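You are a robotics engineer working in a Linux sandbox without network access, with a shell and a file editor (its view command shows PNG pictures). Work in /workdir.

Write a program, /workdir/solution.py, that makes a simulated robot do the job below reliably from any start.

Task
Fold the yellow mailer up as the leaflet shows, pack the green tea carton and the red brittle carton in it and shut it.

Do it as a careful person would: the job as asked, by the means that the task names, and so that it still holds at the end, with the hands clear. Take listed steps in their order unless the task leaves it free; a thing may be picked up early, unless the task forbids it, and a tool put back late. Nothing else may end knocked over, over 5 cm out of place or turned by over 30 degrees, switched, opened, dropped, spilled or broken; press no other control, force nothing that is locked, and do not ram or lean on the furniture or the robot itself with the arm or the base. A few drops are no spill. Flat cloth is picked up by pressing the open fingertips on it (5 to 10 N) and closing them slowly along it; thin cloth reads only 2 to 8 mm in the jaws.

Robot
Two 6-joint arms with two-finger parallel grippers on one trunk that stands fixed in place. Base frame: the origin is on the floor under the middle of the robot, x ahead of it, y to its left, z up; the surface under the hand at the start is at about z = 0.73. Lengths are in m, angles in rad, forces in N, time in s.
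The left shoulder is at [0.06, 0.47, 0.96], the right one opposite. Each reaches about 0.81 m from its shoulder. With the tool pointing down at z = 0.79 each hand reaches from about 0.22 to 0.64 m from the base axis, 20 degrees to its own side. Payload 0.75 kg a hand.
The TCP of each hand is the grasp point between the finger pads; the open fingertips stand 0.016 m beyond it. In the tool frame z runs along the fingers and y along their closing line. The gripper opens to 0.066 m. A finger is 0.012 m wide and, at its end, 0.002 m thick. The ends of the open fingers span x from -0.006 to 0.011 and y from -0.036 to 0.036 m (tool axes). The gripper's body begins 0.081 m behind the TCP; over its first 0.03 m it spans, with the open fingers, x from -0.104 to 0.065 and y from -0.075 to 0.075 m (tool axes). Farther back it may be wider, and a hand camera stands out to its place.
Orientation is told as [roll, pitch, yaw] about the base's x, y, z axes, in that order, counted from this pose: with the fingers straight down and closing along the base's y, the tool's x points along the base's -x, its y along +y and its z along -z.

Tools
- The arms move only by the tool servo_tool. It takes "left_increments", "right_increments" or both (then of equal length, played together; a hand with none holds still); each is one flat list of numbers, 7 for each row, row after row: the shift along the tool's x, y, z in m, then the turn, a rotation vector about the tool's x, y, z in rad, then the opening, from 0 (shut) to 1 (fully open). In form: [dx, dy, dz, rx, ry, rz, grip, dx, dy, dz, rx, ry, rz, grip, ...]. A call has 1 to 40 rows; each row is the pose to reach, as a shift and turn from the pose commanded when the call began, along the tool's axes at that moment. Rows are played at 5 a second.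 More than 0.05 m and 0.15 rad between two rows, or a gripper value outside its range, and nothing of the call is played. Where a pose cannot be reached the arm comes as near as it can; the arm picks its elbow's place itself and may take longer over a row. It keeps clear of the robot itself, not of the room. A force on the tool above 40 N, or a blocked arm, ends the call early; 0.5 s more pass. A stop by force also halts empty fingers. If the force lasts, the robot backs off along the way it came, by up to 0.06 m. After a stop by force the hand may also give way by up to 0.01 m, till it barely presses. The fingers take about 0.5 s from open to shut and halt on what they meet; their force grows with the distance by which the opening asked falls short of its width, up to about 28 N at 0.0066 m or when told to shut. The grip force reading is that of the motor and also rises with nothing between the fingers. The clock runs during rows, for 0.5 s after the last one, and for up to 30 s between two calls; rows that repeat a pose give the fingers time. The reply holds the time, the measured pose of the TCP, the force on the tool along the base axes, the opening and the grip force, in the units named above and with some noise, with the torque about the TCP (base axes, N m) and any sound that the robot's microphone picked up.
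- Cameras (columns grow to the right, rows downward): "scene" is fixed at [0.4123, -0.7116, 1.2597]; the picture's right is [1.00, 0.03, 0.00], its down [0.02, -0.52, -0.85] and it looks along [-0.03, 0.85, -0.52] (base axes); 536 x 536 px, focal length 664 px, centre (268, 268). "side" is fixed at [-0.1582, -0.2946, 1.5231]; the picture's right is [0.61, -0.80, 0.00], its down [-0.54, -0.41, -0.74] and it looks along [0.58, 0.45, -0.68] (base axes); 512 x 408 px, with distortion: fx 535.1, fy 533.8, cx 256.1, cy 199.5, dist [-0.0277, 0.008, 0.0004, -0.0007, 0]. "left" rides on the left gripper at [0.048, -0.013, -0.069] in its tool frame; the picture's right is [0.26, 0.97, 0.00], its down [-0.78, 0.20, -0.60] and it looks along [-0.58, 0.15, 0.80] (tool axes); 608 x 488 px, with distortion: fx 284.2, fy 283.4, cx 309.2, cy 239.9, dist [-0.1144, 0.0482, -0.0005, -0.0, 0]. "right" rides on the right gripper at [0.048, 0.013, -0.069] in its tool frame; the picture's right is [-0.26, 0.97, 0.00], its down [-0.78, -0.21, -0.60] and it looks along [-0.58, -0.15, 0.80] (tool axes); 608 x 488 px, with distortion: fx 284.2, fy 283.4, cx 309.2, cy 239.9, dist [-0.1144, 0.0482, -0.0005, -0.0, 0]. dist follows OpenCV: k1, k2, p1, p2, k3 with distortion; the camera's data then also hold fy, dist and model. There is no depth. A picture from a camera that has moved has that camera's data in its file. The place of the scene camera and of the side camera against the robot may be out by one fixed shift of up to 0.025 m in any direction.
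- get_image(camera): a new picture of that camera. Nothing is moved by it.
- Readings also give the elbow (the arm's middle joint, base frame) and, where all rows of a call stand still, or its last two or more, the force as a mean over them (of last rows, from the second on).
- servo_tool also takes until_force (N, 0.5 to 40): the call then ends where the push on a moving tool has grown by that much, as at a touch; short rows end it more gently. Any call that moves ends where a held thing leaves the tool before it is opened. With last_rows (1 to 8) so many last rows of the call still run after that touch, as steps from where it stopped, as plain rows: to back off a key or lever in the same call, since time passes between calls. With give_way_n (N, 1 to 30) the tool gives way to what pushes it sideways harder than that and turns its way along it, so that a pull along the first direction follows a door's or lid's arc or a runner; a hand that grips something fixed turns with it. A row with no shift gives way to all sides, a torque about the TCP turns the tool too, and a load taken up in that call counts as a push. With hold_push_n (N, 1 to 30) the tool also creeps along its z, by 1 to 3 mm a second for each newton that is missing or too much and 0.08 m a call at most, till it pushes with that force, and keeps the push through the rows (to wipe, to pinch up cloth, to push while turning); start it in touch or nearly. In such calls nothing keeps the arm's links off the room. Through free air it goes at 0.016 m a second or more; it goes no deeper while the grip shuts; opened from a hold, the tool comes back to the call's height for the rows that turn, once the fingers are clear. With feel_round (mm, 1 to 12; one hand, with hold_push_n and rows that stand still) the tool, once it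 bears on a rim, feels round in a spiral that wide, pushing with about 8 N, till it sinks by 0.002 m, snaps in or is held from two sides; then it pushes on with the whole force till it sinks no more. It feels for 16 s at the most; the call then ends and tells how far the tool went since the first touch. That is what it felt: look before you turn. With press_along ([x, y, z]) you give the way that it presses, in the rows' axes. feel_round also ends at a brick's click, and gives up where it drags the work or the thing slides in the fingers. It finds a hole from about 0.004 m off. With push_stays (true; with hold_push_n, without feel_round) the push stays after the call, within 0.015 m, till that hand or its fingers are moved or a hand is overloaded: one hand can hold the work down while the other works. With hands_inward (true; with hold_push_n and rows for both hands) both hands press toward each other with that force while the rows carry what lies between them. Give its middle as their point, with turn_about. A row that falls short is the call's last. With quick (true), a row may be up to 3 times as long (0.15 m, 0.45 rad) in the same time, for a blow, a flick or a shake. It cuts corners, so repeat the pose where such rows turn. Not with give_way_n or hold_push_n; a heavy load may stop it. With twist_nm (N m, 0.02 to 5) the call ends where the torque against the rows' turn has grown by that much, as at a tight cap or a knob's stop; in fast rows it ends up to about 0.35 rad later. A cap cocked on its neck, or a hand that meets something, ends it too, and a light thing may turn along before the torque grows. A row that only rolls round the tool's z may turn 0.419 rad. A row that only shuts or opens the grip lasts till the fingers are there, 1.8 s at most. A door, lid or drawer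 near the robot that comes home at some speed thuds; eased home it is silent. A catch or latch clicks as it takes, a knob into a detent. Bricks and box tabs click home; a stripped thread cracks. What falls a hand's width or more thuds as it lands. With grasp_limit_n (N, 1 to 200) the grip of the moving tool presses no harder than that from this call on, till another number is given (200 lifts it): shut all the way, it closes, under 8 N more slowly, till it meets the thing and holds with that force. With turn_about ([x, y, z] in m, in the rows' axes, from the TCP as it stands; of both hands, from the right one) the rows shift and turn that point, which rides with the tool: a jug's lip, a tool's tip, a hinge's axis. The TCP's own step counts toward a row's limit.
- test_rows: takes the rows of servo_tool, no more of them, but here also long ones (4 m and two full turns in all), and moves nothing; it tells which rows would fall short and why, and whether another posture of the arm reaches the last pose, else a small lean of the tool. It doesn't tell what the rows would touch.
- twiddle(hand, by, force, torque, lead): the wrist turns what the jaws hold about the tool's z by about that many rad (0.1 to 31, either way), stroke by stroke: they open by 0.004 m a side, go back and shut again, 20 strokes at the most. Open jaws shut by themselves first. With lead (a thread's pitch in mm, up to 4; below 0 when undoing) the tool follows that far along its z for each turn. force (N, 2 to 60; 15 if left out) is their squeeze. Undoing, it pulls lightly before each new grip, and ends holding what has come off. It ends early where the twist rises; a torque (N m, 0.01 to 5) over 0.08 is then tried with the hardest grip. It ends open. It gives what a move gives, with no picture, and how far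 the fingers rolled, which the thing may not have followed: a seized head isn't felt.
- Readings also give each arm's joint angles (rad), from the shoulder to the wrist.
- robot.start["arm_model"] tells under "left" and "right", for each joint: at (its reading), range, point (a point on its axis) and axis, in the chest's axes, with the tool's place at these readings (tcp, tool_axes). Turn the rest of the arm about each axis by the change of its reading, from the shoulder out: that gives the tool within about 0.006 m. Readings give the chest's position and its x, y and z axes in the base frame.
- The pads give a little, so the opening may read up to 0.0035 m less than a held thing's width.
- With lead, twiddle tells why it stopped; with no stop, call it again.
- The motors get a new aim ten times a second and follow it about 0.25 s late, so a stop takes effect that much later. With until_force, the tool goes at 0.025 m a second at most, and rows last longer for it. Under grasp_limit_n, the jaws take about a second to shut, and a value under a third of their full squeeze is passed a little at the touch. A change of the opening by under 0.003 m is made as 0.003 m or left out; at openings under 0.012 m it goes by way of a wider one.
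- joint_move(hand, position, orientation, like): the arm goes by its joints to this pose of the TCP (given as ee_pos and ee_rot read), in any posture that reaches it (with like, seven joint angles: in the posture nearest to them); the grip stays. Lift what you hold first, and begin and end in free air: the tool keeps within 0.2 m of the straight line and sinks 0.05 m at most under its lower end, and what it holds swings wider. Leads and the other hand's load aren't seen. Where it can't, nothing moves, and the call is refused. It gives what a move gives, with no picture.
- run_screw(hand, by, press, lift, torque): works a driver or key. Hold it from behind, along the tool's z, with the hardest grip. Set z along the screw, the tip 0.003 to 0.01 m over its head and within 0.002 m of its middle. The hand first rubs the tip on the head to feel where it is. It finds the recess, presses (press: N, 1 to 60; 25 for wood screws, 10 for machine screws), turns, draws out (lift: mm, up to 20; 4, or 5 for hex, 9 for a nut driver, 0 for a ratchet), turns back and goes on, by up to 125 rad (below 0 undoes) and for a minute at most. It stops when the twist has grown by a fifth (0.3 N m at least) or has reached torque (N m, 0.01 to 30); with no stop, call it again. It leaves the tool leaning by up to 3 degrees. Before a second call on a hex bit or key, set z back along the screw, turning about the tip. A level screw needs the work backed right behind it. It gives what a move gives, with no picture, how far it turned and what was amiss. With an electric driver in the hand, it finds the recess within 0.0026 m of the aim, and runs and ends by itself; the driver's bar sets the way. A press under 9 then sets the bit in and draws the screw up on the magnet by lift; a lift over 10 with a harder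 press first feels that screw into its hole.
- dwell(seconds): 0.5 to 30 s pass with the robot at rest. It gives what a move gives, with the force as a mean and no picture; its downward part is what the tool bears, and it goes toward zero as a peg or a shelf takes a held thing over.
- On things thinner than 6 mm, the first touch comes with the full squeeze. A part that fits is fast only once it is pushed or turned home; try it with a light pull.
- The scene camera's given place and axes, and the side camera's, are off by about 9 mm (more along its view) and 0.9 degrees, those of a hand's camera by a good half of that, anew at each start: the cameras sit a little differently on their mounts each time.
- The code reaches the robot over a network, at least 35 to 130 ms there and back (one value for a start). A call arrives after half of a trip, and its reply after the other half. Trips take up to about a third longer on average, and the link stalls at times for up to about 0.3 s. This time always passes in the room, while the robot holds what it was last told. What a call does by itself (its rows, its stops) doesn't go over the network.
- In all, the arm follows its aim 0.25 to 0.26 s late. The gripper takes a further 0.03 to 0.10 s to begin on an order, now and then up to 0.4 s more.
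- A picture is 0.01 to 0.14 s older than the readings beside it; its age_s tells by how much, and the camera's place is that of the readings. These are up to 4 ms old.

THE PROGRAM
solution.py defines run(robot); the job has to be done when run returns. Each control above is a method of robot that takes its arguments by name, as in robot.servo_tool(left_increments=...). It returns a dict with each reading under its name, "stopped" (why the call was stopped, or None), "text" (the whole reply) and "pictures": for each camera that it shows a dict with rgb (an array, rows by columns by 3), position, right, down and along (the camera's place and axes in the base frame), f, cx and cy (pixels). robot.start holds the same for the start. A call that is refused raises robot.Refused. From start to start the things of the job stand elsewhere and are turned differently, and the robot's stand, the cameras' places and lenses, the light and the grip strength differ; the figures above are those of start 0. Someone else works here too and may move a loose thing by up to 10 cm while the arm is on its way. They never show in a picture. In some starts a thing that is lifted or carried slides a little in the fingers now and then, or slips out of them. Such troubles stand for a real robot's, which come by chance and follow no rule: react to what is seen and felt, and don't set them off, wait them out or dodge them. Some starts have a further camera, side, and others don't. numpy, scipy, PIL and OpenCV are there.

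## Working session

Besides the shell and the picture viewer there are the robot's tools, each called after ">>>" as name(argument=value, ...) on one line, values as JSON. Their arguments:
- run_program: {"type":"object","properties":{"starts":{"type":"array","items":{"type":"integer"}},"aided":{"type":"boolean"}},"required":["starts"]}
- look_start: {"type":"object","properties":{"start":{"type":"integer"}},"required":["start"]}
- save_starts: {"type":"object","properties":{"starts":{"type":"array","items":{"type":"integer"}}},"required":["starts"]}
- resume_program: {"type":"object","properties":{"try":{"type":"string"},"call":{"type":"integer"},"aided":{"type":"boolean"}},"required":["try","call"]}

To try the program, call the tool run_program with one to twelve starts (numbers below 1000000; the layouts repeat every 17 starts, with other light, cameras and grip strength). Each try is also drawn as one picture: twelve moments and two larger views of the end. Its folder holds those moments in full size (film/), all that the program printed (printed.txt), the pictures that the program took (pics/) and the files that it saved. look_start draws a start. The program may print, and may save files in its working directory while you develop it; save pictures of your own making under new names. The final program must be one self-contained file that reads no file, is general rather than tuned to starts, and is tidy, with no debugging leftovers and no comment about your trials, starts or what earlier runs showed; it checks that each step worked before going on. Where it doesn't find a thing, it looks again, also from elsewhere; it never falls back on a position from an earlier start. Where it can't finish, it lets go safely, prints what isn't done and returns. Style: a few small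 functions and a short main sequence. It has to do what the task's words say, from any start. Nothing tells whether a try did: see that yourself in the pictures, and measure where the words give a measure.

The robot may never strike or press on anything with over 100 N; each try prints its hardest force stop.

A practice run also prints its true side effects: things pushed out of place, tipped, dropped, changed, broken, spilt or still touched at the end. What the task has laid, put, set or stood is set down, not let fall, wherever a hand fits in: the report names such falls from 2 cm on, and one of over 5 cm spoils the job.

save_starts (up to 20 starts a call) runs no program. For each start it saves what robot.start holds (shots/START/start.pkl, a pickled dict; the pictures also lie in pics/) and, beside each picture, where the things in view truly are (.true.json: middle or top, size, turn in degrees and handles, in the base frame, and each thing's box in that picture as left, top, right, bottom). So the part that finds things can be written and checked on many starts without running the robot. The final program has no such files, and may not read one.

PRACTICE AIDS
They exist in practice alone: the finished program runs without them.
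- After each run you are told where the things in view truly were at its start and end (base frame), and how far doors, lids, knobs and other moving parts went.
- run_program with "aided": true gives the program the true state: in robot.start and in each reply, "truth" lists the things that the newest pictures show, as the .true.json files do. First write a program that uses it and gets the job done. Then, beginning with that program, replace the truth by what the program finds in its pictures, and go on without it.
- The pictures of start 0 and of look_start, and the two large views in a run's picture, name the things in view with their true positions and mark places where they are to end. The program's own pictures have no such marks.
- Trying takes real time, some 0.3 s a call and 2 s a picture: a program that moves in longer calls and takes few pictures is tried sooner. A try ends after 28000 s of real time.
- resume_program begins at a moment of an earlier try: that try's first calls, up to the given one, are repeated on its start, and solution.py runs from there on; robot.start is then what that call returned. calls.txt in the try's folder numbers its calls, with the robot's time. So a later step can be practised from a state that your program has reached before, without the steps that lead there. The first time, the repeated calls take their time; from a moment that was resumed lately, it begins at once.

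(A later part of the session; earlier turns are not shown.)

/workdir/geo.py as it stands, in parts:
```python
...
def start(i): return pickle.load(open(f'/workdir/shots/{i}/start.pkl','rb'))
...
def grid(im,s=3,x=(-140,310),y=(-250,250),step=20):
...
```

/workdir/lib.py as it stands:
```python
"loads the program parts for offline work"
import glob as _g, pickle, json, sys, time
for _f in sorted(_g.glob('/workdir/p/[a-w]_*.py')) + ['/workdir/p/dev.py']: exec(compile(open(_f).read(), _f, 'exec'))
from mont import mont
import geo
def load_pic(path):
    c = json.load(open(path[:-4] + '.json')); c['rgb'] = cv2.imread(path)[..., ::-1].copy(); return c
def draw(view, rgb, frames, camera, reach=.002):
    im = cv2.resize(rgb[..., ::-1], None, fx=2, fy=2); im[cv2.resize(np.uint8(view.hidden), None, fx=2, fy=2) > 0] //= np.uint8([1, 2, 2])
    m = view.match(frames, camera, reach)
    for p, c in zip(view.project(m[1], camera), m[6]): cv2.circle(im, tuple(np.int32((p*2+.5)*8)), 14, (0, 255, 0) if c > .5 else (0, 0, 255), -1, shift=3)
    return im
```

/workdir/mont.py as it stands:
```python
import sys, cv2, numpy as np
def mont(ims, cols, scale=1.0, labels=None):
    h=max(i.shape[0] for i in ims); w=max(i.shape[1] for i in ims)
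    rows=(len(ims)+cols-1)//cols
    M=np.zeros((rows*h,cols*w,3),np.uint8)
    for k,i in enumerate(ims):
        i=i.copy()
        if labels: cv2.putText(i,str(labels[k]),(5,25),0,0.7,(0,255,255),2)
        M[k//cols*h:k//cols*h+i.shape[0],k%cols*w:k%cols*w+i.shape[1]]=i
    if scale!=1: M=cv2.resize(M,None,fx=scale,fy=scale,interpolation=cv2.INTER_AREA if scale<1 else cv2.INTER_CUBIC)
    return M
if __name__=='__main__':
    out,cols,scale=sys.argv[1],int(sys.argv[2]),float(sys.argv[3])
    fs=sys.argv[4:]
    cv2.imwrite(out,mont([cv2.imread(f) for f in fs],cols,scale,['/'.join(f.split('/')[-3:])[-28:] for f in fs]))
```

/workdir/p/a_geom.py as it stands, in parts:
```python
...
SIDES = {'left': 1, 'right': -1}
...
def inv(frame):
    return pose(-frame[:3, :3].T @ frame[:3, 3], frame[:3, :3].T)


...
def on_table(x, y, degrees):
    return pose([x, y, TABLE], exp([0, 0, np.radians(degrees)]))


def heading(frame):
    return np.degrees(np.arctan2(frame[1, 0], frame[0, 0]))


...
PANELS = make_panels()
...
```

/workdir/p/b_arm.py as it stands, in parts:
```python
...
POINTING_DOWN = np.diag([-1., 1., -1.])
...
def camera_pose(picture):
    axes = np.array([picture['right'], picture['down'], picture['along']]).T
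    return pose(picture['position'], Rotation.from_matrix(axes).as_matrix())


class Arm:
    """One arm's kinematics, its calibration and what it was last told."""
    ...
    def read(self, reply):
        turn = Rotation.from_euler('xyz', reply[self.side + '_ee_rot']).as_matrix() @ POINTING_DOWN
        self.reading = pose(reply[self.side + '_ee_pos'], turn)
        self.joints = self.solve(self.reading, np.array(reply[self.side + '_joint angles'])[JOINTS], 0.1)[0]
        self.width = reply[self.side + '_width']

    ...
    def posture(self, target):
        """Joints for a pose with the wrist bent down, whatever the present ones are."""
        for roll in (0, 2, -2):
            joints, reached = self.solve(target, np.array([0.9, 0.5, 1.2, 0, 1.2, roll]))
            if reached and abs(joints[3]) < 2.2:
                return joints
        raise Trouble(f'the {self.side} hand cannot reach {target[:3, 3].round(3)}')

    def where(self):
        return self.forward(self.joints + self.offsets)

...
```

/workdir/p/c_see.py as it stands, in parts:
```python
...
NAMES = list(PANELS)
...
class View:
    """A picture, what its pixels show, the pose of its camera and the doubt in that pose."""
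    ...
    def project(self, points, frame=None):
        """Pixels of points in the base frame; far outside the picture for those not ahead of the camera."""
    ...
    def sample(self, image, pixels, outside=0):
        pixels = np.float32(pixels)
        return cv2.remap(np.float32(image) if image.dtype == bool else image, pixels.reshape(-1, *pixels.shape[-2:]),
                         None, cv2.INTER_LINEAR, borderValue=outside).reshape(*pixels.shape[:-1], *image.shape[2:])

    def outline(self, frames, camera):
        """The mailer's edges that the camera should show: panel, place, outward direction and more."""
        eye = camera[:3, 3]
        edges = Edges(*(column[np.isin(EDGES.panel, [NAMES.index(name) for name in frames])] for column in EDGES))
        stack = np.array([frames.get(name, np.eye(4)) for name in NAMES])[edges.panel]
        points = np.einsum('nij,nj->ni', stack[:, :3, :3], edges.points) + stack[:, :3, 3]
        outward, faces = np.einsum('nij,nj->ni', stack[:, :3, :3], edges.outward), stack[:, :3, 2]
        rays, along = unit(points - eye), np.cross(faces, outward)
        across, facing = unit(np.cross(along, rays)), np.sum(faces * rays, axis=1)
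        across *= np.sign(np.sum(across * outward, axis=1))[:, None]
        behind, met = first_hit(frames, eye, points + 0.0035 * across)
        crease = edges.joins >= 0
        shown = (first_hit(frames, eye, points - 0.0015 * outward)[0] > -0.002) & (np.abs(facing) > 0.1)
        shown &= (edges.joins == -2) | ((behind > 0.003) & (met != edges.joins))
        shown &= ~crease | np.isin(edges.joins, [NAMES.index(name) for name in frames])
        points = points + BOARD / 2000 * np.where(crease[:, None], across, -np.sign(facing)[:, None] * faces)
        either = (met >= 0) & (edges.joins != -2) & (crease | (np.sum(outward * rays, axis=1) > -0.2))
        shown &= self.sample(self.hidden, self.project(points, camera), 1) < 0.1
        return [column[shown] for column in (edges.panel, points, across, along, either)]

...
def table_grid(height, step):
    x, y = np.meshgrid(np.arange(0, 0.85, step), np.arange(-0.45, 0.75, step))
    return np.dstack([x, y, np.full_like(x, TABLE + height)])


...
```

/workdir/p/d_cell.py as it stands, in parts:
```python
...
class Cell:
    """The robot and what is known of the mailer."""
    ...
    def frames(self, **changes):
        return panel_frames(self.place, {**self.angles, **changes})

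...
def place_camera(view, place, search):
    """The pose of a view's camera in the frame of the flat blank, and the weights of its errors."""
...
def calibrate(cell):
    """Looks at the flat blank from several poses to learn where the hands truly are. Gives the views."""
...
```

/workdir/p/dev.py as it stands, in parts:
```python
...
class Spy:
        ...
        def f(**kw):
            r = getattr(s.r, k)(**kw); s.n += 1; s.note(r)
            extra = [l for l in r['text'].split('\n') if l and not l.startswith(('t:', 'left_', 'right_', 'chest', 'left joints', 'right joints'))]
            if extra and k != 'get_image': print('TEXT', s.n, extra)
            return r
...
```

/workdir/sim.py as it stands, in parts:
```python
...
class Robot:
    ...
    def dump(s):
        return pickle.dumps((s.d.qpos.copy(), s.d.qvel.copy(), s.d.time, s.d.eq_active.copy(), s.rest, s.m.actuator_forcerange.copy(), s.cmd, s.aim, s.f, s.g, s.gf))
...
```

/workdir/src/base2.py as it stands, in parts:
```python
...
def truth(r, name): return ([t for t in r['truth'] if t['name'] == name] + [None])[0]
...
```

>>> run_program(starts=[0,2,5,6,12,14], aided=true)

```text
start 0: the program crashed; ended at 28 s after 22 calls; force stops 0; side effects: none; picture: runs/029_start0/film.png
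truly, at the start (base frame, m): yellow mailer middle [0.307, 0.149, 0.731], turned -114.0 degrees; green tea carton middle [0.305, 0.492, 0.739], turned 93.0 degrees; yellow mailer inside top [0.311, 0.147, 0.733], turned -114.0 degrees; red brittle carton middle [0.423, -0.198, 0.738], turned 137.0 degrees; yellow mailer right outer wall middle [0.256, 0.033, 0.731], turned to -0.0 degrees (shut 90.0, open 0.0); yellow mailer right wall top middle [0.242, 0.001, 0.731], turned to 0.0 degrees (shut 90.0, open 0.0); yellow mailer right back ear middle [0.341, 0.008, 0.731], turned to 0.0 degrees (shut 90.0, open 0.0); yellow mailer right inner wall middle [0.227, -0.032, 0.731], turned to 0.0 degrees (shut 90.0, open 0.0); yellow mailer right front ear middle [0.18, 0.079, 0.731], turned to -0.0 degrees (shut 90.0, open 0.0); yellow mailer back wall middle [0.388, 0.113, 0.731], turned to -0.0 degrees (shut 90.0, open 0.0); yellow mailer right lid wing middle [0.426, -0.02, 0.731], turned to 0.0 degrees (shut 90.0, open 0.0); yellow mailer front wall middle [0.226, 0.185, 0.731], turned to 0.0 degrees (shut 90.0, open 0.0); yellow mailer lid middle [0.468, 0.078, 0.731], turned to -0.0 degrees (shut 90.0, open 0.0); yellow mailer left inner wall middle [0.386, 0.329, 0.731], turned to 0.0 degrees (shut 90.0, open 0.0); yellow mailer left front ear middle [0.273, 0.289, 0.731], turned to -0.0 degrees (shut 90.0, open 0.0); yellow mailer left wall top middle [0.372, 0.297, 0.731], turned to 0.0 degrees (shut 90.0, open 0.0)
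truly, at the end (base frame, m): yellow mailer middle [0.307, 0.149, 0.731], turned -114.0 degrees; green tea carton middle [0.305, 0.492, 0.739], turned 93.0 degrees; yellow mailer inside top [0.311, 0.147, 0.733], turned -114.0 degrees; red brittle carton middle [0.423, -0.198, 0.738], turned 137.0 degrees; yellow mailer left wall top middle [0.372, 0.297, 0.731], turned to 0.0 degrees (shut 90.0, open 0.0); yellow mailer left outer wall middle [0.358, 0.264, 0.731], turned to -0.0 degrees (shut 90.0, open 0.0); yellow mailer right back ear middle [0.341, 0.008, 0.731], turned to 0.0 degrees (shut 90.0, open 0.0); yellow mailer left inner wall middle [0.386, 0.329, 0.731], turned to 0.0 degrees (shut 90.0, open 0.0); yellow mailer left front ear middle [0.273, 0.289, 0.731], turned to -0.0 degrees (shut 90.0, open 0.0); yellow mailer right lid wing middle [0.426, -0.02, 0.731], turned to 0.0 degrees (shut 90.0, open 0.0); yellow mailer right outer wall middle [0.256, 0.033, 0.731], turned to -0.0 degrees (shut 90.0, open 0.0); yellow mailer right wall top middle [0.242, 0.001, 0.731], turned to 0.0 degrees (shut 90.0, open 0.0); yellow mailer left back ear middle [0.433, 0.219, 0.731], turned to 0.0 degrees (shut 90.0, open 0.0); yellow mailer right inner wall middle [0.227, -0.032, 0.731], turned to 0.0 degrees (shut 90.0, open 0.0); yellow mailer back wall middle [0.388, 0.113, 0.731], turned to -0.0 degrees (shut 90.0, open 0.0); yellow mailer lid middle [0.468, 0.078, 0.731], turned to -0.0 degrees (shut 90.0, open 0.0)
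truly, parts that move: yellow mailer right outer wall turns from 90 (shut) to 0 (open) degrees: -0 at the start, -0 to -0 on the way, -0 at the end; yellow mailer right wall top turns from 90 (shut) to 0 (open) degrees: 0 at the start, 0 to 0 on the way, 0 at the end; yellow mailer right back ear turns from 90 (shut) to 0 (open) degrees: 0 at the start, 0 to 0 on the way, 0 at the end; yellow mailer right inner wall turns from 90 (shut) to 0 (open) degrees: 0 at the start, 0 to 0 on the way, 0 at the end; yellow mailer right front ear turns from 90 (shut) to 0 (open) degrees: -0 at the start, -0 to -0 on the way, -0 at the end; yellow mailer back wall turns from 90 (shut) to 0 (open) degrees: -0 at the start, -0 to -0 on the way, -0 at the end; yellow mailer right lid wing turns from 90 (shut) to 0 (open) degrees: 0 at the start, 0 to 0 on the way, 0 at the end; yellow mailer front wall turns from 90 (shut) to 0 (open) degrees: 0 at the start, 0 to 0 on the way, 0 at the end
Traceback (most recent call last):
  File "solution.py", line 815, in run
    cell = Cell(Spy(robot)); views = calibrate(cell)
                                     ~~~~~~~~~^^^^^^
  File "solution.py", line 570, in calibrate
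    pickle.dump((sightings, mounts, place), open('sightings.pkl', 'wb')); print('misfit', misfit.round(1))
    ~~~~~~~~~~~^^^^^^^^^^^^^^^^^^^^^^^^^^^^^^^^^^^^^^^^^^^^^^^^^^^^^^^^^
_pickle.PicklingError: Can't pickle <class '<run_path>.Sighting'>: import of module '<run_path>' failed

start 2: the program crashed; ended at 26 s after 22 calls; force stops 0; side effects: none; picture: runs/029_start2/film.png
truly, at the start (base frame, m): yellow mailer middle [0.352, 0.161, 0.731], turned -71.0 degrees; green tea carton middle [0.317, 0.508, 0.739], turned -63.0 degrees; yellow mailer inside top [0.356, 0.162, 0.733], turned -71.0 degrees; red brittle carton middle [0.522, -0.138, 0.738], turned 7.0 degrees; yellow mailer right front ear middle [0.307, 0.024, 0.731], turned to -0.0 degrees (shut 90.0, open 0.0); yellow mailer right outer wall middle [0.393, 0.042, 0.731], turned to -0.0 degrees (shut 90.0, open 0.0); yellow mailer front wall middle [0.268, 0.132, 0.731], turned to 0.0 degrees (shut 90.0, open 0.0); yellow mailer right wall top middle [0.405, 0.008, 0.731], turned to 0.0 degrees (shut 90.0, open 0.0); yellow mailer right inner wall middle [0.416, -0.026, 0.731], turned to 0.0 degrees (shut 90.0, open 0.0); yellow mailer left inner wall middle [0.288, 0.347, 0.731], turned to 0.0 degrees (shut 90.0, open 0.0); yellow mailer left wall top middle [0.3, 0.314, 0.731], turned to 0.0 degrees (shut 90.0, open 0.0); yellow mailer left back ear middle [0.398, 0.298, 0.731], turned to 0.0 degrees (shut 90.0, open 0.0); yellow mailer right back ear middle [0.473, 0.081, 0.731], turned to 0.0 degrees (shut 90.0, open 0.0); yellow mailer left outer wall middle [0.311, 0.28, 0.731], turned to -0.0 degrees (shut 90.0, open 0.0); yellow mailer left lid wing middle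 [0.485, 0.318, 0.731], turned to -0.0 degrees (shut 90.0, open 0.0); yellow mailer left front ear middle [0.232, 0.241, 0.731], turned to -0.0 degrees (shut 90.0, open 0.0)
truly, at the end (base frame, m): yellow mailer middle [0.352, 0.161, 0.731], turned -71.0 degrees; green tea carton middle [0.317, 0.508, 0.739], turned -63.0 degrees; yellow mailer inside top [0.356, 0.162, 0.733], turned -71.0 degrees; red brittle carton middle [0.522, -0.138, 0.738], turned 7.0 degrees; yellow mailer left outer wall middle [0.311, 0.28, 0.731], turned to -0.0 degrees (shut 90.0, open 0.0); yellow mailer left back ear middle [0.398, 0.298, 0.731], turned to 0.0 degrees (shut 90.0, open 0.0); yellow mailer left wall top middle [0.3, 0.314, 0.731], turned to 0.0 degrees (shut 90.0, open 0.0); yellow mailer right wall top middle [0.405, 0.008, 0.731], turned to 0.0 degrees (shut 90.0, open 0.0); yellow mailer right inner wall middle [0.416, -0.026, 0.731], turned to 0.0 degrees (shut 90.0, open 0.0); yellow mailer right front ear middle [0.307, 0.024, 0.731], turned to -0.0 degrees (shut 90.0, open 0.0); yellow mailer right outer wall middle [0.393, 0.042, 0.731], turned to -0.0 degrees (shut 90.0, open 0.0); yellow mailer left inner wall middle [0.288, 0.347, 0.731], turned to 0.0 degrees (shut 90.0, open 0.0); yellow mailer back wall middle [0.437, 0.19, 0.731], turned to -0.0 degrees (shut 90.0, open 0.0); yellow mailer left front ear middle [0.232, 0.241, 0.731], turned to -0.0 degrees (shut 90.0, open 0.0); yellow mailer left lid wing middle [0.485, 0.318, 0.731], turned to -0.0 degrees (shut 90.0, open 0.0); yellow mailer right back ear middle [0.473, 0.081, 0.731], turned to 0.0 degrees (shut 90.0, open 0.0)
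truly, parts that move: yellow mailer right front ear turns from 90 (shut) to 0 (open) degrees: -0 at the start, -0 to -0 on the way, -0 at the end; yellow mailer right outer wall turns from 90 (shut) to 0 (open) degrees: -0 at the start, -0 to -0 on the way, -0 at the end; yellow mailer front wall turns from 90 (shut) to 0 (open) degrees: 0 at the start, 0 to 0 on the way, 0 at the end; yellow mailer right wall top turns from 90 (shut) to 0 (open) degrees: 0 at the start, 0 to 0 on the way, 0 at the end; yellow mailer right inner wall turns from 90 (shut) to 0 (open) degrees: 0 at the start, 0 to 0 on the way, 0 at the end; yellow mailer left inner wall turns from 90 (shut) to 0 (open) degrees: 0 at the start, 0 to 0 on the way, 0 at the end; yellow mailer left wall top turns from 90 (shut) to 0 (open) degrees: 0 at the start, 0 to 0 on the way, 0 at the end; yellow mailer left back ear turns from 90 (shut) to 0 (open) degrees: 0 at the start, 0 to 0 on the way, 0 at the end
Traceback (most recent call last):
  File "solution.py", line 815, in run
    cell = Cell(Spy(robot)); views = calibrate(cell)
                                     ~~~~~~~~~^^^^^^
  File "solution.py", line 570, in calibrate
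    pickle.dump((sightings, mounts, place), open('sightings.pkl', 'wb')); print('misfit', misfit.round(1))
    ~~~~~~~~~~~^^^^^^^^^^^^^^^^^^^^^^^^^^^^^^^^^^^^^^^^^^^^^^^^^^^^^^^^^
_pickle.PicklingError: Can't pickle <class '<run_path>.Sighting'>: import of module '<run_path>' failed

start 5: the program crashed; ended at 28 s after 22 calls; force stops 0; side effects: none; picture: runs/029_start5/film.png
truly, at the start (base frame, m): yellow mailer middle [0.274, 0.15, 0.731], turned -122.0 degrees; green tea carton middle [0.24, 0.523, 0.739], turned 169.0 degrees; yellow mailer inside top [0.278, 0.148, 0.733], turned -122.0 degrees; red brittle carton middle [0.3, -0.122, 0.738], turned 178.0 degrees; yellow mailer right back ear middle [0.287, 0.006, 0.731], turned to 0.0 degrees (shut 90.0, open 0.0); yellow mailer right outer wall middle [0.207, 0.043, 0.731], turned to -0.0 degrees (shut 90.0, open 0.0); yellow mailer right lid wing middle [0.368, -0.034, 0.731], turned to 0.0 degrees (shut 90.0, open 0.0); yellow mailer right wall top middle [0.188, 0.013, 0.731], turned to 0.0 degrees (shut 90.0, open 0.0); yellow mailer back wall middle [0.35, 0.102, 0.731], turned to -0.0 degrees (shut 90.0, open 0.0); yellow mailer right inner wall middle [0.17, -0.017, 0.731], turned to 0.0 degrees (shut 90.0, open 0.0); yellow mailer lid middle [0.424, 0.056, 0.731], turned to -0.0 degrees (shut 90.0, open 0.0); yellow mailer right front ear middle [0.139, 0.099, 0.731], turned to -0.0 degrees (shut 90.0, open 0.0); yellow mailer front wall middle [0.199, 0.197, 0.731], turned to 0.0 degrees (shut 90.0, open 0.0); yellow mailer tuck flap middle [0.495, 0.012, 0.731], turned to -0.0 degrees (shut 90.0, open 0.0); yellow mailer left back ear middle [0.41, 0.201, 0.731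], turned to 0.0 degrees (shut 90.0, open 0.0); yellow mailer left lid wing middle [0.48, 0.146, 0.731], turned to -0.0 degrees (shut 90.0, open 0.0)
truly, at the end (base frame, m): yellow mailer middle [0.274, 0.15, 0.731], turned -122.0 degrees; green tea carton middle [0.24, 0.523, 0.739], turned 169.0 degrees; yellow mailer inside top [0.278, 0.148, 0.733], turned -122.0 degrees; red brittle carton middle [0.3, -0.122, 0.738], turned 178.0 degrees; yellow mailer left wall top middle [0.36, 0.287, 0.731], turned to 0.0 degrees (shut 90.0, open 0.0); yellow mailer left outer wall middle [0.341, 0.257, 0.731], turned to -0.0 degrees (shut 90.0, open 0.0); yellow mailer right lid wing middle [0.368, -0.034, 0.731], turned to 0.0 degrees (shut 90.0, open 0.0); yellow mailer left inner wall middle [0.379, 0.317, 0.731], turned to 0.0 degrees (shut 90.0, open 0.0); yellow mailer right back ear middle [0.287, 0.006, 0.731], turned to 0.0 degrees (shut 90.0, open 0.0); yellow mailer left front ear middle [0.261, 0.294, 0.731], turned to -0.0 degrees (shut 90.0, open 0.0); yellow mailer left back ear middle [0.41, 0.201, 0.731], turned to 0.0 degrees (shut 90.0, open 0.0); yellow mailer lid middle [0.424, 0.056, 0.731], turned to -0.0 degrees (shut 90.0, open 0.0); yellow mailer back wall middle [0.35, 0.102, 0.731], turned to -0.0 degrees (shut 90.0, open 0.0); yellow mailer right outer wall middle [0.207, 0.043, 0.731], turned to -0.0 degrees (shut 90.0, open 0.0); yellow mailer right wall top middle [0.188, 0.013, 0.731], turned to 0.0 degrees (shut 90.0, open 0.0); yellow mailer tuck flap middle [0.495, 0.012, 0.731], turned to -0.0 degrees (shut 90.0, open 0.0)
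truly, parts that move: yellow mailer right back ear turns from 90 (shut) to 0 (open) degrees: 0 at the start, 0 to 0 on the way, 0 at the end; yellow mailer right outer wall turns from 90 (shut) to 0 (open) degrees: -0 at the start, -0 to -0 on the way, -0 at the end; yellow mailer right lid wing turns from 90 (shut) to 0 (open) degrees: 0 at the start, 0 to 0 on the way, 0 at the end; yellow mailer right wall top turns from 90 (shut) to 0 (open) degrees: 0 at the start, 0 to 0 on the way, 0 at the end; yellow mailer back wall turns from 90 (shut) to 0 (open) degrees: -0 at the start, -0 to -0 on the way, -0 at the end; yellow mailer right inner wall turns from 90 (shut) to 0 (open) degrees: 0 at the start, 0 to 0 on the way, 0 at the end; yellow mailer lid turns from 90 (shut) to 0 (open) degrees: -0 at the start, -0 to -0 on the way, -0 at the end; yellow mailer right front ear turns from 90 (shut) to 0 (open) degrees: -0 at the start, -0 to -0 on the way, -0 at the end
Traceback (most recent call last):
  File "solution.py", line 815, in run
    cell = Cell(Spy(robot)); views = calibrate(cell)
                                     ~~~~~~~~~^^^^^^
  File "solution.py", line 570, in calibrate
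    pickle.dump((sightings, mounts, place), open('sightings.pkl', 'wb')); print('misfit', misfit.round(1))
    ~~~~~~~~~~~^^^^^^^^^^^^^^^^^^^^^^^^^^^^^^^^^^^^^^^^^^^^^^^^^^^^^^^^^
_pickle.PicklingError: Can't pickle <class '<run_path>.Sighting'>: import of module '<run_path>' failed

start 6: the program crashed; ended at 26 s after 22 calls; force stops 0; side effects: none; picture: runs/029_start6/film.png
truly, at the start (base frame, m): yellow mailer middle [0.368, 0.155, 0.731], turned -58.0 degrees; green tea carton middle [0.313, 0.524, 0.739], turned 59.0 degrees; yellow mailer inside top [0.371, 0.157, 0.733], turned -58.0 degrees; red brittle carton middle [0.352, -0.15, 0.738], turned 157.0 degrees; yellow mailer front wall middle [0.293, 0.108, 0.731], turned to 0.0 degrees (shut 90.0, open 0.0); yellow mailer right front ear middle [0.355, 0.011, 0.731], turned to -0.0 degrees (shut 90.0, open 0.0); yellow mailer left back ear middle [0.381, 0.299, 0.731], turned to 0.0 degrees (shut 90.0, open 0.0); yellow mailer left lid wing middle [0.461, 0.339, 0.731], turned to -0.0 degrees (shut 90.0, open 0.0); yellow mailer right outer wall middle [0.435, 0.048, 0.731], turned to -0.0 degrees (shut 90.0, open 0.0); yellow mailer left wall top middle [0.282, 0.292, 0.731], turned to 0.0 degrees (shut 90.0, open 0.0); yellow mailer left inner wall middle [0.263, 0.322, 0.731], turned to 0.0 degrees (shut 90.0, open 0.0); yellow mailer left outer wall middle [0.301, 0.262, 0.731], turned to -0.0 degrees (shut 90.0, open 0.0); yellow mailer left front ear middle [0.232, 0.206, 0.731], turned to -0.0 degrees (shut 90.0, open 0.0); yellow mailer right wall top middle [0.454, 0.018, 0.731], turned to 0.0 degrees (shut 90.0, open 0.0); yellow mailer right inner wall middle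 [0.473, -0.012, 0.731], turned to 0.0 degrees (shut 90.0, open 0.0); yellow mailer back wall middle [0.443, 0.203, 0.731], turned to -0.0 degrees (shut 90.0, open 0.0)
truly, at the end (base frame, m): yellow mailer middle [0.368, 0.155, 0.731], turned -58.0 degrees; green tea carton middle [0.313, 0.524, 0.739], turned 59.0 degrees; yellow mailer inside top [0.371, 0.157, 0.733], turned -58.0 degrees; red brittle carton middle [0.352, -0.15, 0.738], turned 157.0 degrees; yellow mailer left back ear middle [0.381, 0.299, 0.731], turned to 0.0 degrees (shut 90.0, open 0.0); yellow mailer right front ear middle [0.355, 0.011, 0.731], turned to -0.0 degrees (shut 90.0, open 0.0); yellow mailer left outer wall middle [0.301, 0.262, 0.731], turned to -0.0 degrees (shut 90.0, open 0.0); yellow mailer left wall top middle [0.282, 0.292, 0.731], turned to 0.0 degrees (shut 90.0, open 0.0); yellow mailer right wall top middle [0.454, 0.018, 0.731], turned to 0.0 degrees (shut 90.0, open 0.0); yellow mailer right outer wall middle [0.435, 0.048, 0.731], turned to -0.0 degrees (shut 90.0, open 0.0); yellow mailer left lid wing middle [0.461, 0.339, 0.731], turned to -0.0 degrees (shut 90.0, open 0.0); yellow mailer right inner wall middle [0.473, -0.012, 0.731], turned to 0.0 degrees (shut 90.0, open 0.0); yellow mailer back wall middle [0.443, 0.203, 0.731], turned to -0.0 degrees (shut 90.0, open 0.0); yellow mailer left inner wall middle [0.263, 0.322, 0.731], turned to 0.0 degrees (shut 90.0, open 0.0); yellow mailer lid middle [0.517, 0.249, 0.731], turned to -0.0 degrees (shut 90.0, open 0.0); yellow mailer front wall middle [0.293, 0.108, 0.731], turned to 0.0 degrees (shut 90.0, open 0.0)
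truly, parts that move: yellow mailer front wall turns from 90 (shut) to 0 (open) degrees: 0 at the start, 0 to 0 on the way, 0 at the end; yellow mailer right front ear turns from 90 (shut) to 0 (open) degrees: -0 at the start, -0 to -0 on the way, -0 at the end; yellow mailer left back ear turns from 90 (shut) to 0 (open) degrees: 0 at the start, 0 to 0 on the way, 0 at the end; yellow mailer left lid wing turns from 90 (shut) to 0 (open) degrees: -0 at the start, -0 to -0 on the way, -0 at the end; yellow mailer right outer wall turns from 90 (shut) to 0 (open) degrees: -0 at the start, -0 to -0 on the way, -0 at the end; yellow mailer left wall top turns from 90 (shut) to 0 (open) degrees: 0 at the start, 0 to 0 on the way, 0 at the end; yellow mailer left inner wall turns from 90 (shut) to 0 (open) degrees: 0 at the start, 0 to 0 on the way, 0 at the end; yellow mailer left outer wall turns from 90 (shut) to 0 (open) degrees: -0 at the start, -0 to -0 on the way, -0 at the end
Traceback (most recent call last):
  File "solution.py", line 815, in run
    cell = Cell(Spy(robot)); views = calibrate(cell)
                                     ~~~~~~~~~^^^^^^
  File "solution.py", line 570, in calibrate
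    pickle.dump((sightings, mounts, place), open('sightings.pkl', 'wb')); print('misfit', misfit.round(1))
    ~~~~~~~~~~~^^^^^^^^^^^^^^^^^^^^^^^^^^^^^^^^^^^^^^^^^^^^^^^^^^^^^^^^^
_pickle.PicklingError: Can't pickle <class '<run_path>.Sighting'>: import of module '<run_path>' failed

start 12: the program crashed; ended at 25 s after 22 calls; force stops 0; side effects: none; picture: runs/029_start12/film.png
truly, at the start (base frame, m): yellow mailer middle [0.421, 0.152, 0.731], turned -57.0 degrees; green tea carton middle [0.372, 0.458, 0.739], turned -3.0 degrees; yellow mailer inside top [0.425, 0.154, 0.733], turned -57.0 degrees; red brittle carton middle [0.379, -0.187, 0.738], turned 64.0 degrees; yellow mailer left inner wall middle [0.314, 0.318, 0.731], turned to 0.0 degrees (shut 90.0, open 0.0); yellow mailer left wall top middle [0.333, 0.288, 0.731], turned to 0.0 degrees (shut 90.0, open 0.0); yellow mailer left outer wall middle [0.353, 0.258, 0.731], turned to -0.0 degrees (shut 90.0, open 0.0); yellow mailer left back ear middle [0.433, 0.296, 0.731], turned to 0.0 degrees (shut 90.0, open 0.0); yellow mailer left front ear middle [0.285, 0.201, 0.731], turned to -0.0 degrees (shut 90.0, open 0.0); yellow mailer left lid wing middle [0.512, 0.337, 0.731], turned to -0.0 degrees (shut 90.0, open 0.0); yellow mailer back wall middle [0.496, 0.201, 0.731], turned to -0.0 degrees (shut 90.0, open 0.0); yellow mailer front wall middle [0.347, 0.104, 0.731], turned to 0.0 degrees (shut 90.0, open 0.0); yellow mailer lid middle [0.57, 0.248, 0.731], turned to -0.0 degrees (shut 90.0, open 0.0); yellow mailer right front ear middle [0.41, 0.008, 0.731], turned to -0.0 degrees (shut 90.0, open 0.0); yellow mailer tuck flap middle [0.64, 0.293, 0.731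], turned to -0.0 degrees (shut 90.0, open 0.0); yellow mailer right back ear middle [0.557, 0.103, 0.731], turned to 0.0 degrees (shut 90.0, open 0.0)
truly, at the end (base frame, m): yellow mailer middle [0.421, 0.152, 0.731], turned -57.0 degrees; green tea carton middle [0.372, 0.458, 0.739], turned -3.0 degrees; yellow mailer inside top [0.425, 0.154, 0.733], turned -57.0 degrees; red brittle carton middle [0.379, -0.187, 0.738], turned 64.0 degrees; yellow mailer left outer wall middle [0.353, 0.258, 0.731], turned to -0.0 degrees (shut 90.0, open 0.0); yellow mailer right front ear middle [0.41, 0.008, 0.731], turned to -0.0 degrees (shut 90.0, open 0.0); yellow mailer left back ear middle [0.433, 0.296, 0.731], turned to 0.0 degrees (shut 90.0, open 0.0); yellow mailer left wall top middle [0.333, 0.288, 0.731], turned to 0.0 degrees (shut 90.0, open 0.0); yellow mailer left inner wall middle [0.314, 0.318, 0.731], turned to 0.0 degrees (shut 90.0, open 0.0); yellow mailer left front ear middle [0.285, 0.201, 0.731], turned to -0.0 degrees (shut 90.0, open 0.0); yellow mailer right outer wall middle [0.49, 0.046, 0.731], turned to -0.0 degrees (shut 90.0, open 0.0); yellow mailer back wall middle [0.496, 0.201, 0.731], turned to -0.0 degrees (shut 90.0, open 0.0); yellow mailer front wall middle [0.347, 0.104, 0.731], turned to 0.0 degrees (shut 90.0, open 0.0); yellow mailer left lid wing middle [0.512, 0.337, 0.731], turned to -0.0 degrees (shut 90.0, open 0.0); yellow mailer right wall top middle [0.509, 0.016, 0.731], turned to 0.0 degrees (shut 90.0, open 0.0); yellow mailer right inner wall middle [0.528, -0.013, 0.731], turned to 0.0 degrees (shut 90.0, open 0.0)
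truly, parts that move: yellow mailer left inner wall turns from 90 (shut) to 0 (open) degrees: 0 at the start, 0 to 0 on the way, 0 at the end; yellow mailer left wall top turns from 90 (shut) to 0 (open) degrees: 0 at the start, 0 to 0 on the way, 0 at the end; yellow mailer left outer wall turns from 90 (shut) to 0 (open) degrees: -0 at the start, -0 to -0 on the way, -0 at the end; yellow mailer left back ear turns from 90 (shut) to 0 (open) degrees: 0 at the start, 0 to 0 on the way, 0 at the end; yellow mailer left front ear turns from 90 (shut) to 0 (open) degrees: -0 at the start, -0 to -0 on the way, -0 at the end; yellow mailer left lid wing turns from 90 (shut) to 0 (open) degrees: -0 at the start, -0 to -0 on the way, -0 at the end; yellow mailer back wall turns from 90 (shut) to 0 (open) degrees: -0 at the start, -0 to -0 on the way, -0 at the end; yellow mailer front wall turns from 90 (shut) to 0 (open) degrees: 0 at the start, 0 to 0 on the way, 0 at the end
Traceback (most recent call last):
  File "solution.py", line 815, in run
    cell = Cell(Spy(robot)); views = calibrate(cell)
                                     ~~~~~~~~~^^^^^^
  File "solution.py", line 570, in calibrate
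    pickle.dump((sightings, mounts, place), open('sightings.pkl', 'wb')); print('misfit', misfit.round(1))
    ~~~~~~~~~~~^^^^^^^^^^^^^^^^^^^^^^^^^^^^^^^^^^^^^^^^^^^^^^^^^^^^^^^^^
_pickle.PicklingError: Can't pickle <class '<run_path>.Sighting'>: import of module '<run_path>' failed

start 14: the program crashed; ended at 26 s after 22 calls; force stops 0; side effects: none; picture: runs/029_start14/film.png
truly, at the start (base frame, m): yellow mailer middle [0.247, 0.186, 0.731], turned -84.0 degrees; green tea carton middle [0.479, 0.446, 0.739], turned 92.0 degrees; yellow mailer inside top [0.251, 0.187, 0.733], turned -84.0 degrees; red brittle carton middle [0.436, -0.113, 0.738], turned 25.0 degrees; yellow mailer right outer wall middle [0.26, 0.061, 0.731], turned to -0.0 degrees (shut 90.0, open 0.0); yellow mailer right wall top middle [0.263, 0.025, 0.731], turned to 0.0 degrees (shut 90.0, open 0.0); yellow mailer right inner wall middle [0.267, -0.01, 0.731], turned to 0.0 degrees (shut 90.0, open 0.0); yellow mailer right back ear middle [0.346, 0.08, 0.731], turned to 0.0 degrees (shut 90.0, open 0.0); yellow mailer right front ear middle [0.171, 0.063, 0.731], turned to -0.0 degrees (shut 90.0, open 0.0); yellow mailer back wall middle [0.336, 0.195, 0.731], turned to -0.0 degrees (shut 90.0, open 0.0); yellow mailer right lid wing middle [0.434, 0.098, 0.731], turned to 0.0 degrees (shut 90.0, open 0.0); yellow mailer front wall middle [0.159, 0.178, 0.731], turned to 0.0 degrees (shut 90.0, open 0.0); yellow mailer left inner wall middle [0.228, 0.382, 0.731], turned to 0.0 degrees (shut 90.0, open 0.0); yellow mailer left back ear middle [0.323, 0.309, 0.731], turned to 0.0 degrees (shut 90.0, open 0.0); yellow mailer left wall top middle [0.232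, 0.347, 0.731], turned to 0.0 degrees (shut 90.0, open 0.0); yellow mailer left lid wing middle [0.413, 0.309, 0.731], turned to -0.0 degrees (shut 90.0, open 0.0)
truly, at the end (base frame, m): yellow mailer middle [0.247, 0.186, 0.731], turned -84.0 degrees; green tea carton middle [0.479, 0.446, 0.739], turned 92.0 degrees; red brittle carton middle [0.436, -0.113, 0.738], turned 25.0 degrees; yellow mailer left back ear middle [0.323, 0.309, 0.731], turned to 0.0 degrees (shut 90.0, open 0.0); yellow mailer right inner wall middle [0.267, -0.01, 0.731], turned to 0.0 degrees (shut 90.0, open 0.0); yellow mailer left lid wing middle [0.413, 0.309, 0.731], turned to -0.0 degrees (shut 90.0, open 0.0); yellow mailer right wall top middle [0.263, 0.025, 0.731], turned to 0.0 degrees (shut 90.0, open 0.0); yellow mailer back wall middle [0.336, 0.195, 0.731], turned to -0.0 degrees (shut 90.0, open 0.0); yellow mailer left outer wall middle [0.235, 0.312, 0.731], turned to -0.0 degrees (shut 90.0, open 0.0); yellow mailer right back ear middle [0.346, 0.08, 0.731], turned to 0.0 degrees (shut 90.0, open 0.0); yellow mailer right outer wall middle [0.26, 0.061, 0.731], turned to -0.0 degrees (shut 90.0, open 0.0); yellow mailer lid middle [0.423, 0.203, 0.731], turned to -0.0 degrees (shut 90.0, open 0.0); yellow mailer left wall top middle [0.232, 0.347, 0.731], turned to 0.0 degrees (shut 90.0, open 0.0); yellow mailer left inner wall middle [0.228, 0.382, 0.731], turned to 0.0 degrees (shut 90.0, open 0.0); yellow mailer right lid wing middle [0.434, 0.098, 0.731], turned to 0.0 degrees (shut 90.0, open 0.0); yellow mailer tuck flap middle [0.506, 0.212, 0.731], turned to -0.0 degrees (shut 90.0, open 0.0)
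truly, parts that move: yellow mailer right outer wall turns from 90 (shut) to 0 (open) degrees: -0 at the start, -0 to -0 on the way, -0 at the end; yellow mailer right wall top turns from 90 (shut) to 0 (open) degrees: 0 at the start, 0 to 0 on the way, 0 at the end; yellow mailer right inner wall turns from 90 (shut) to 0 (open) degrees: 0 at the start, 0 to 0 on the way, 0 at the end; yellow mailer right back ear turns from 90 (shut) to 0 (open) degrees: 0 at the start, 0 to 0 on the way, 0 at the end; yellow mailer right front ear turns from 90 (shut) to 0 (open) degrees: -0 at the start, -0 to -0 on the way, -0 at the end; yellow mailer back wall turns from 90 (shut) to 0 (open) degrees: -0 at the start, -0 to -0 on the way, -0 at the end; yellow mailer right lid wing turns from 90 (shut) to 0 (open) degrees: 0 at the start, 0 to 0 on the way, 0 at the end; yellow mailer front wall turns from 90 (shut) to 0 (open) degrees: 0 at the start, 0 to 0 on the way, 0 at the end
Traceback (most recent call last):
  File "solution.py", line 815, in run
    cell = Cell(Spy(robot)); views = calibrate(cell)
                                     ~~~~~~~~~^^^^^^
  File "solution.py", line 570, in calibrate
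    pickle.dump((sightings, mounts, place), open('sightings.pkl', 'wb')); print('misfit', misfit.round(1))
    ~~~~~~~~~~~^^^^^^^^^^^^^^^^^^^^^^^^^^^^^^^^^^^^^^^^^^^^^^^^^^^^^^^^^
_pickle.PicklingError: Can't pickle <class '<run_path>.Sighting'>: import of module '<run_path>' failed
```

```bash
cd /workdir && sed -i "s/    pickle.dump((sightings, mounts, place), open('sightings.pkl', 'wb')); print/    print/" p/d_cell.py
ls runs/029_start0/pics | grep png | tr '\n' ' '; cat > t3.py <<'E'
from lib import *
class Replay:
    Refused = Exception
    def __init__(s, run, n):
        s.start = geo.start(n); s.files = [f for f in sorted(_g.glob(f'runs/{run}/pics/*.png')) if not f.split('/')[-1].startswith('000')]; s.pics = [load_pic(f) for f in s.files]; s.i = 0
        s.arms = {h: Arm(s.start, h) for h in SIDES}
    def get_image(s, camera):
        assert camera in s.files[s.i]; s.i += 1; return dict(pictures={camera: s.pics[s.i-1]})
    def servo_tool(s, **k):
        r = dict(stopped=None, t=0)
        for h, a in s.arms.items():
            p = next(p for f, p in zip(s.files[s.i:], s.pics[s.i:]) if h in f); T = camera_pose(p) @ inv(a.mount)
            r[h+'_ee_pos'] = T[:3, 3]; r[h+'_ee_rot'] = Rotation.from_matrix(T[:3, :3] @ POINTING_DOWN).as_euler('xyz'); r[h+'_joint angles'] = np.insert(a.posture(T), 2, 0); r[h+'_width'] = .066
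        return r
import glob as _g
if __name__ == '__main__':
  for n in (0, 2, 5, 6, 12, 14):
    r = Replay(f'029_start{n}', n); cell = Cell(r); t = time.time(); views = calibrate(cell); m = geo.truth(n)['yellow mailer']
    print(n, (cell.place[:3, 3] - [*m['centre'][:2], .73])*1000, round(heading(cell.place) - m['yaw'] - 90, 1), [np.degrees(a.offsets) for a in cell.arms.values()], round(time.time()-t))
    pickle.dump(([v.frame for v in views], cell.place, r.files[-len(views):]), open(f'v/cal{n}.pkl', 'wb'))
    if n == 5: cv2.imwrite('v/a.png', mont([draw(v, p['rgb'], cell.frames(), v.frame) for v, p in zip(views, r.pics[-12:])], 4, .3, ['']*12))
E
python3 t3.py
```

```text
000_left.png 000_right.png 000_scene.png 000_side.png 001_scene.png 002_side.png 003_left.png 004_right.png 006_left.png 007_right.png 010_left.png 011_right.png 014_left.png 015_right.png 017_left.png 018_right.png 021_left.png 022_right.png 025_left.png 026_right.png misfit [0.8 0.5 0.4 0.3 0.8 0.2 0.7 0.5 0.8 0.3 0.5 0.4]
0 [ 0.9886 -2.9331  0.7442] 0.4 [array([-2.4052, -0.3282, -0.1157,  6.5562,  0.845 , -0.182 ]), array([-0.0205, -0.232 ,  0.3411,  0.1722, -0.8315, -2.4821])] 8
misfit [0.7 0.4 0.4 0.3 0.2 0.4 0.3 0.2 0.2 0.4 0.1 0.3]
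2 [ 0.4454 -0.0754 -0.4718] -0.1 [array([ 0.3229,  0.1617, -0.3456, -0.0496,  0.3046,  4.0792]), array([-0.2473,  0.1165, -0.2043,  0.9506,  0.4781, -0.6419])] 8
misfit [0.4 0.2 0.8 0.4 0.3 0.4 0.6 0.5 0.4 0.4 0.9 0.3]
5 [ 1.4045  0.1736 -1.0748] 0.0 [array([ 0.6707,  0.2205, -0.3464, -2.0147,  0.4848, -2.9826]), array([ 0.435 ,  0.7587, -1.0746, -0.7095,  0.0428, -1.4931])] 8
misfit [1.2 0.9 0.5 0.8 0.8 0.7 1.5 0.8 0.3 0.7 0.5 0.4]
6 [0.0449 2.7926 1.4367] 0.6 [array([-0.6236,  0.1045, -0.4413,  1.3272,  1.4615,  4.842 ]), array([-0.4671, -0.2161, -0.1899,  3.1132, -0.4968, -2.3524])] 8
misfit [0.6 0.4 0.6 0.5 0.5 0.5 1.1 0.6 0.6 0.5 0.4 0.3]
12 [-1.1579  6.8991  0.6153] 1.1 [array([-2.3728, -0.1895,  0.092 ,  2.8762,  2.5175,  0.6429]), array([-0.0344, -0.3391,  0.6251,  2.7014, -3.7685,  1.0621])] 8
misfit [0.5 0.8 0.7 0.6 0.5 0.4 0.5 0.4 0.5 0.5 0.4 0.3]
14 [ 4.4732 -0.1625 -1.3431] -0.2 [array([-0.1914, -0.2803,  0.3136,  0.7973, -1.2781, -4.7652]), array([ 0.7129,  0.6736, -0.6246, -2.072 , -0.9526, -0.1392])] 8
```

View /workdir/v/a.png

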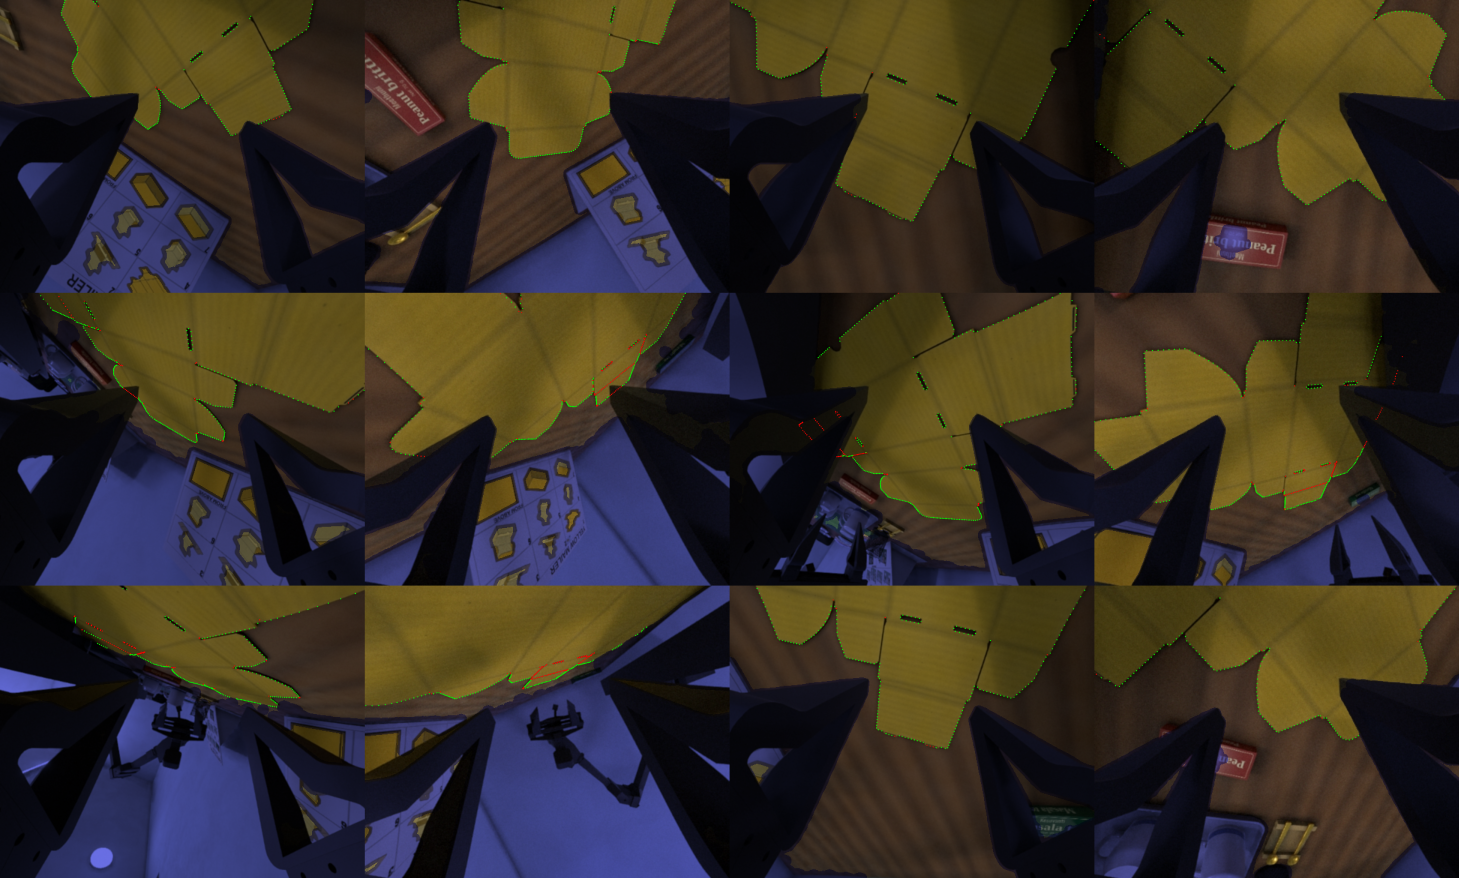

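```bash
cd /workdir && python3 - <<'E'
s=open('p/c_see.py').read()
s=s.replace("""        shown &= (edges.joins == -2) | ((behind > 0.003) & (met != edges.joins))
        shown &= ~crease | np.isin(edges.joins, [NAMES.index(name) for name in frames])
""","""        shown &= (edges.joins == -2) | (behind > 0.003)
        shown &= ~crease | (facing * np.sum(every[edges.joins, :3, 2] * rays, axis=1) < 0)
""").replace("""        stack = np.array([frames.get(name, np.eye(4)) for name in NAMES])[edges.panel]
""","""        every = np.array([frames.get(name, np.zeros((4, 4))) for name in NAMES])
        stack = every[edges.panel]
""")
open('p/c_see.py','w').write(s)
E
cat > t4.py <<'E'
from lib import *
import glob
ims=[];lab=[]
for n in range(17):
    st=geo.start(n); m=geo.truth(n)['yellow mailer']; M=on_table(*m['centre'][:2],m['yaw']+90); grid=table_grid(0,.003); acc=np.zeros((*grid.shape[:2],3)); W=np.zeros(grid.shape[:2])
    for c in ('side','right','left'):
        p=st['pictures'][c]; v=View(p,camera_pose(p),(.012,.04))
        try: v.frame=M@place_camera(v,M,True)[0]
        except Trouble: continue
        px=v.project(grid); im=v.sample(p['rgb'],px).astype(float); w=(im.sum(2)>0)*np.where(im.max(2)<55,.002,1)*(.03 if c=='side' else 1); acc+=im*w[...,None]; W+=w
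    im=np.uint8(np.clip(acc/(W[...,None]+1e-9)*1.4,0,255))[::-1,:,::-1].copy(); f=lambda x,y:(int(x/.003),int(399-(y+.45)/.003))
    for y in np.arange(-.4,.7,.1):
        for x in np.arange(0.1,.85,.1): cv2.circle(im,f(x,y),2 if abs(y)<.01 or abs(x-.4)<.01 else 1,(255,255,0),-1)
    for P in PANELS.values(): cv2.polylines(im,[np.int32([f(.36+x/1000,.09+y/1000) for x,y in P.outline])],True,(255,0,255),1)
    ims.append(im[30:,20:]); lab.append(str(n))
cv2.imwrite('v/a.png',mont(ims,6,1,lab))
E
python3 t4.py
```

```text
(no output)
```

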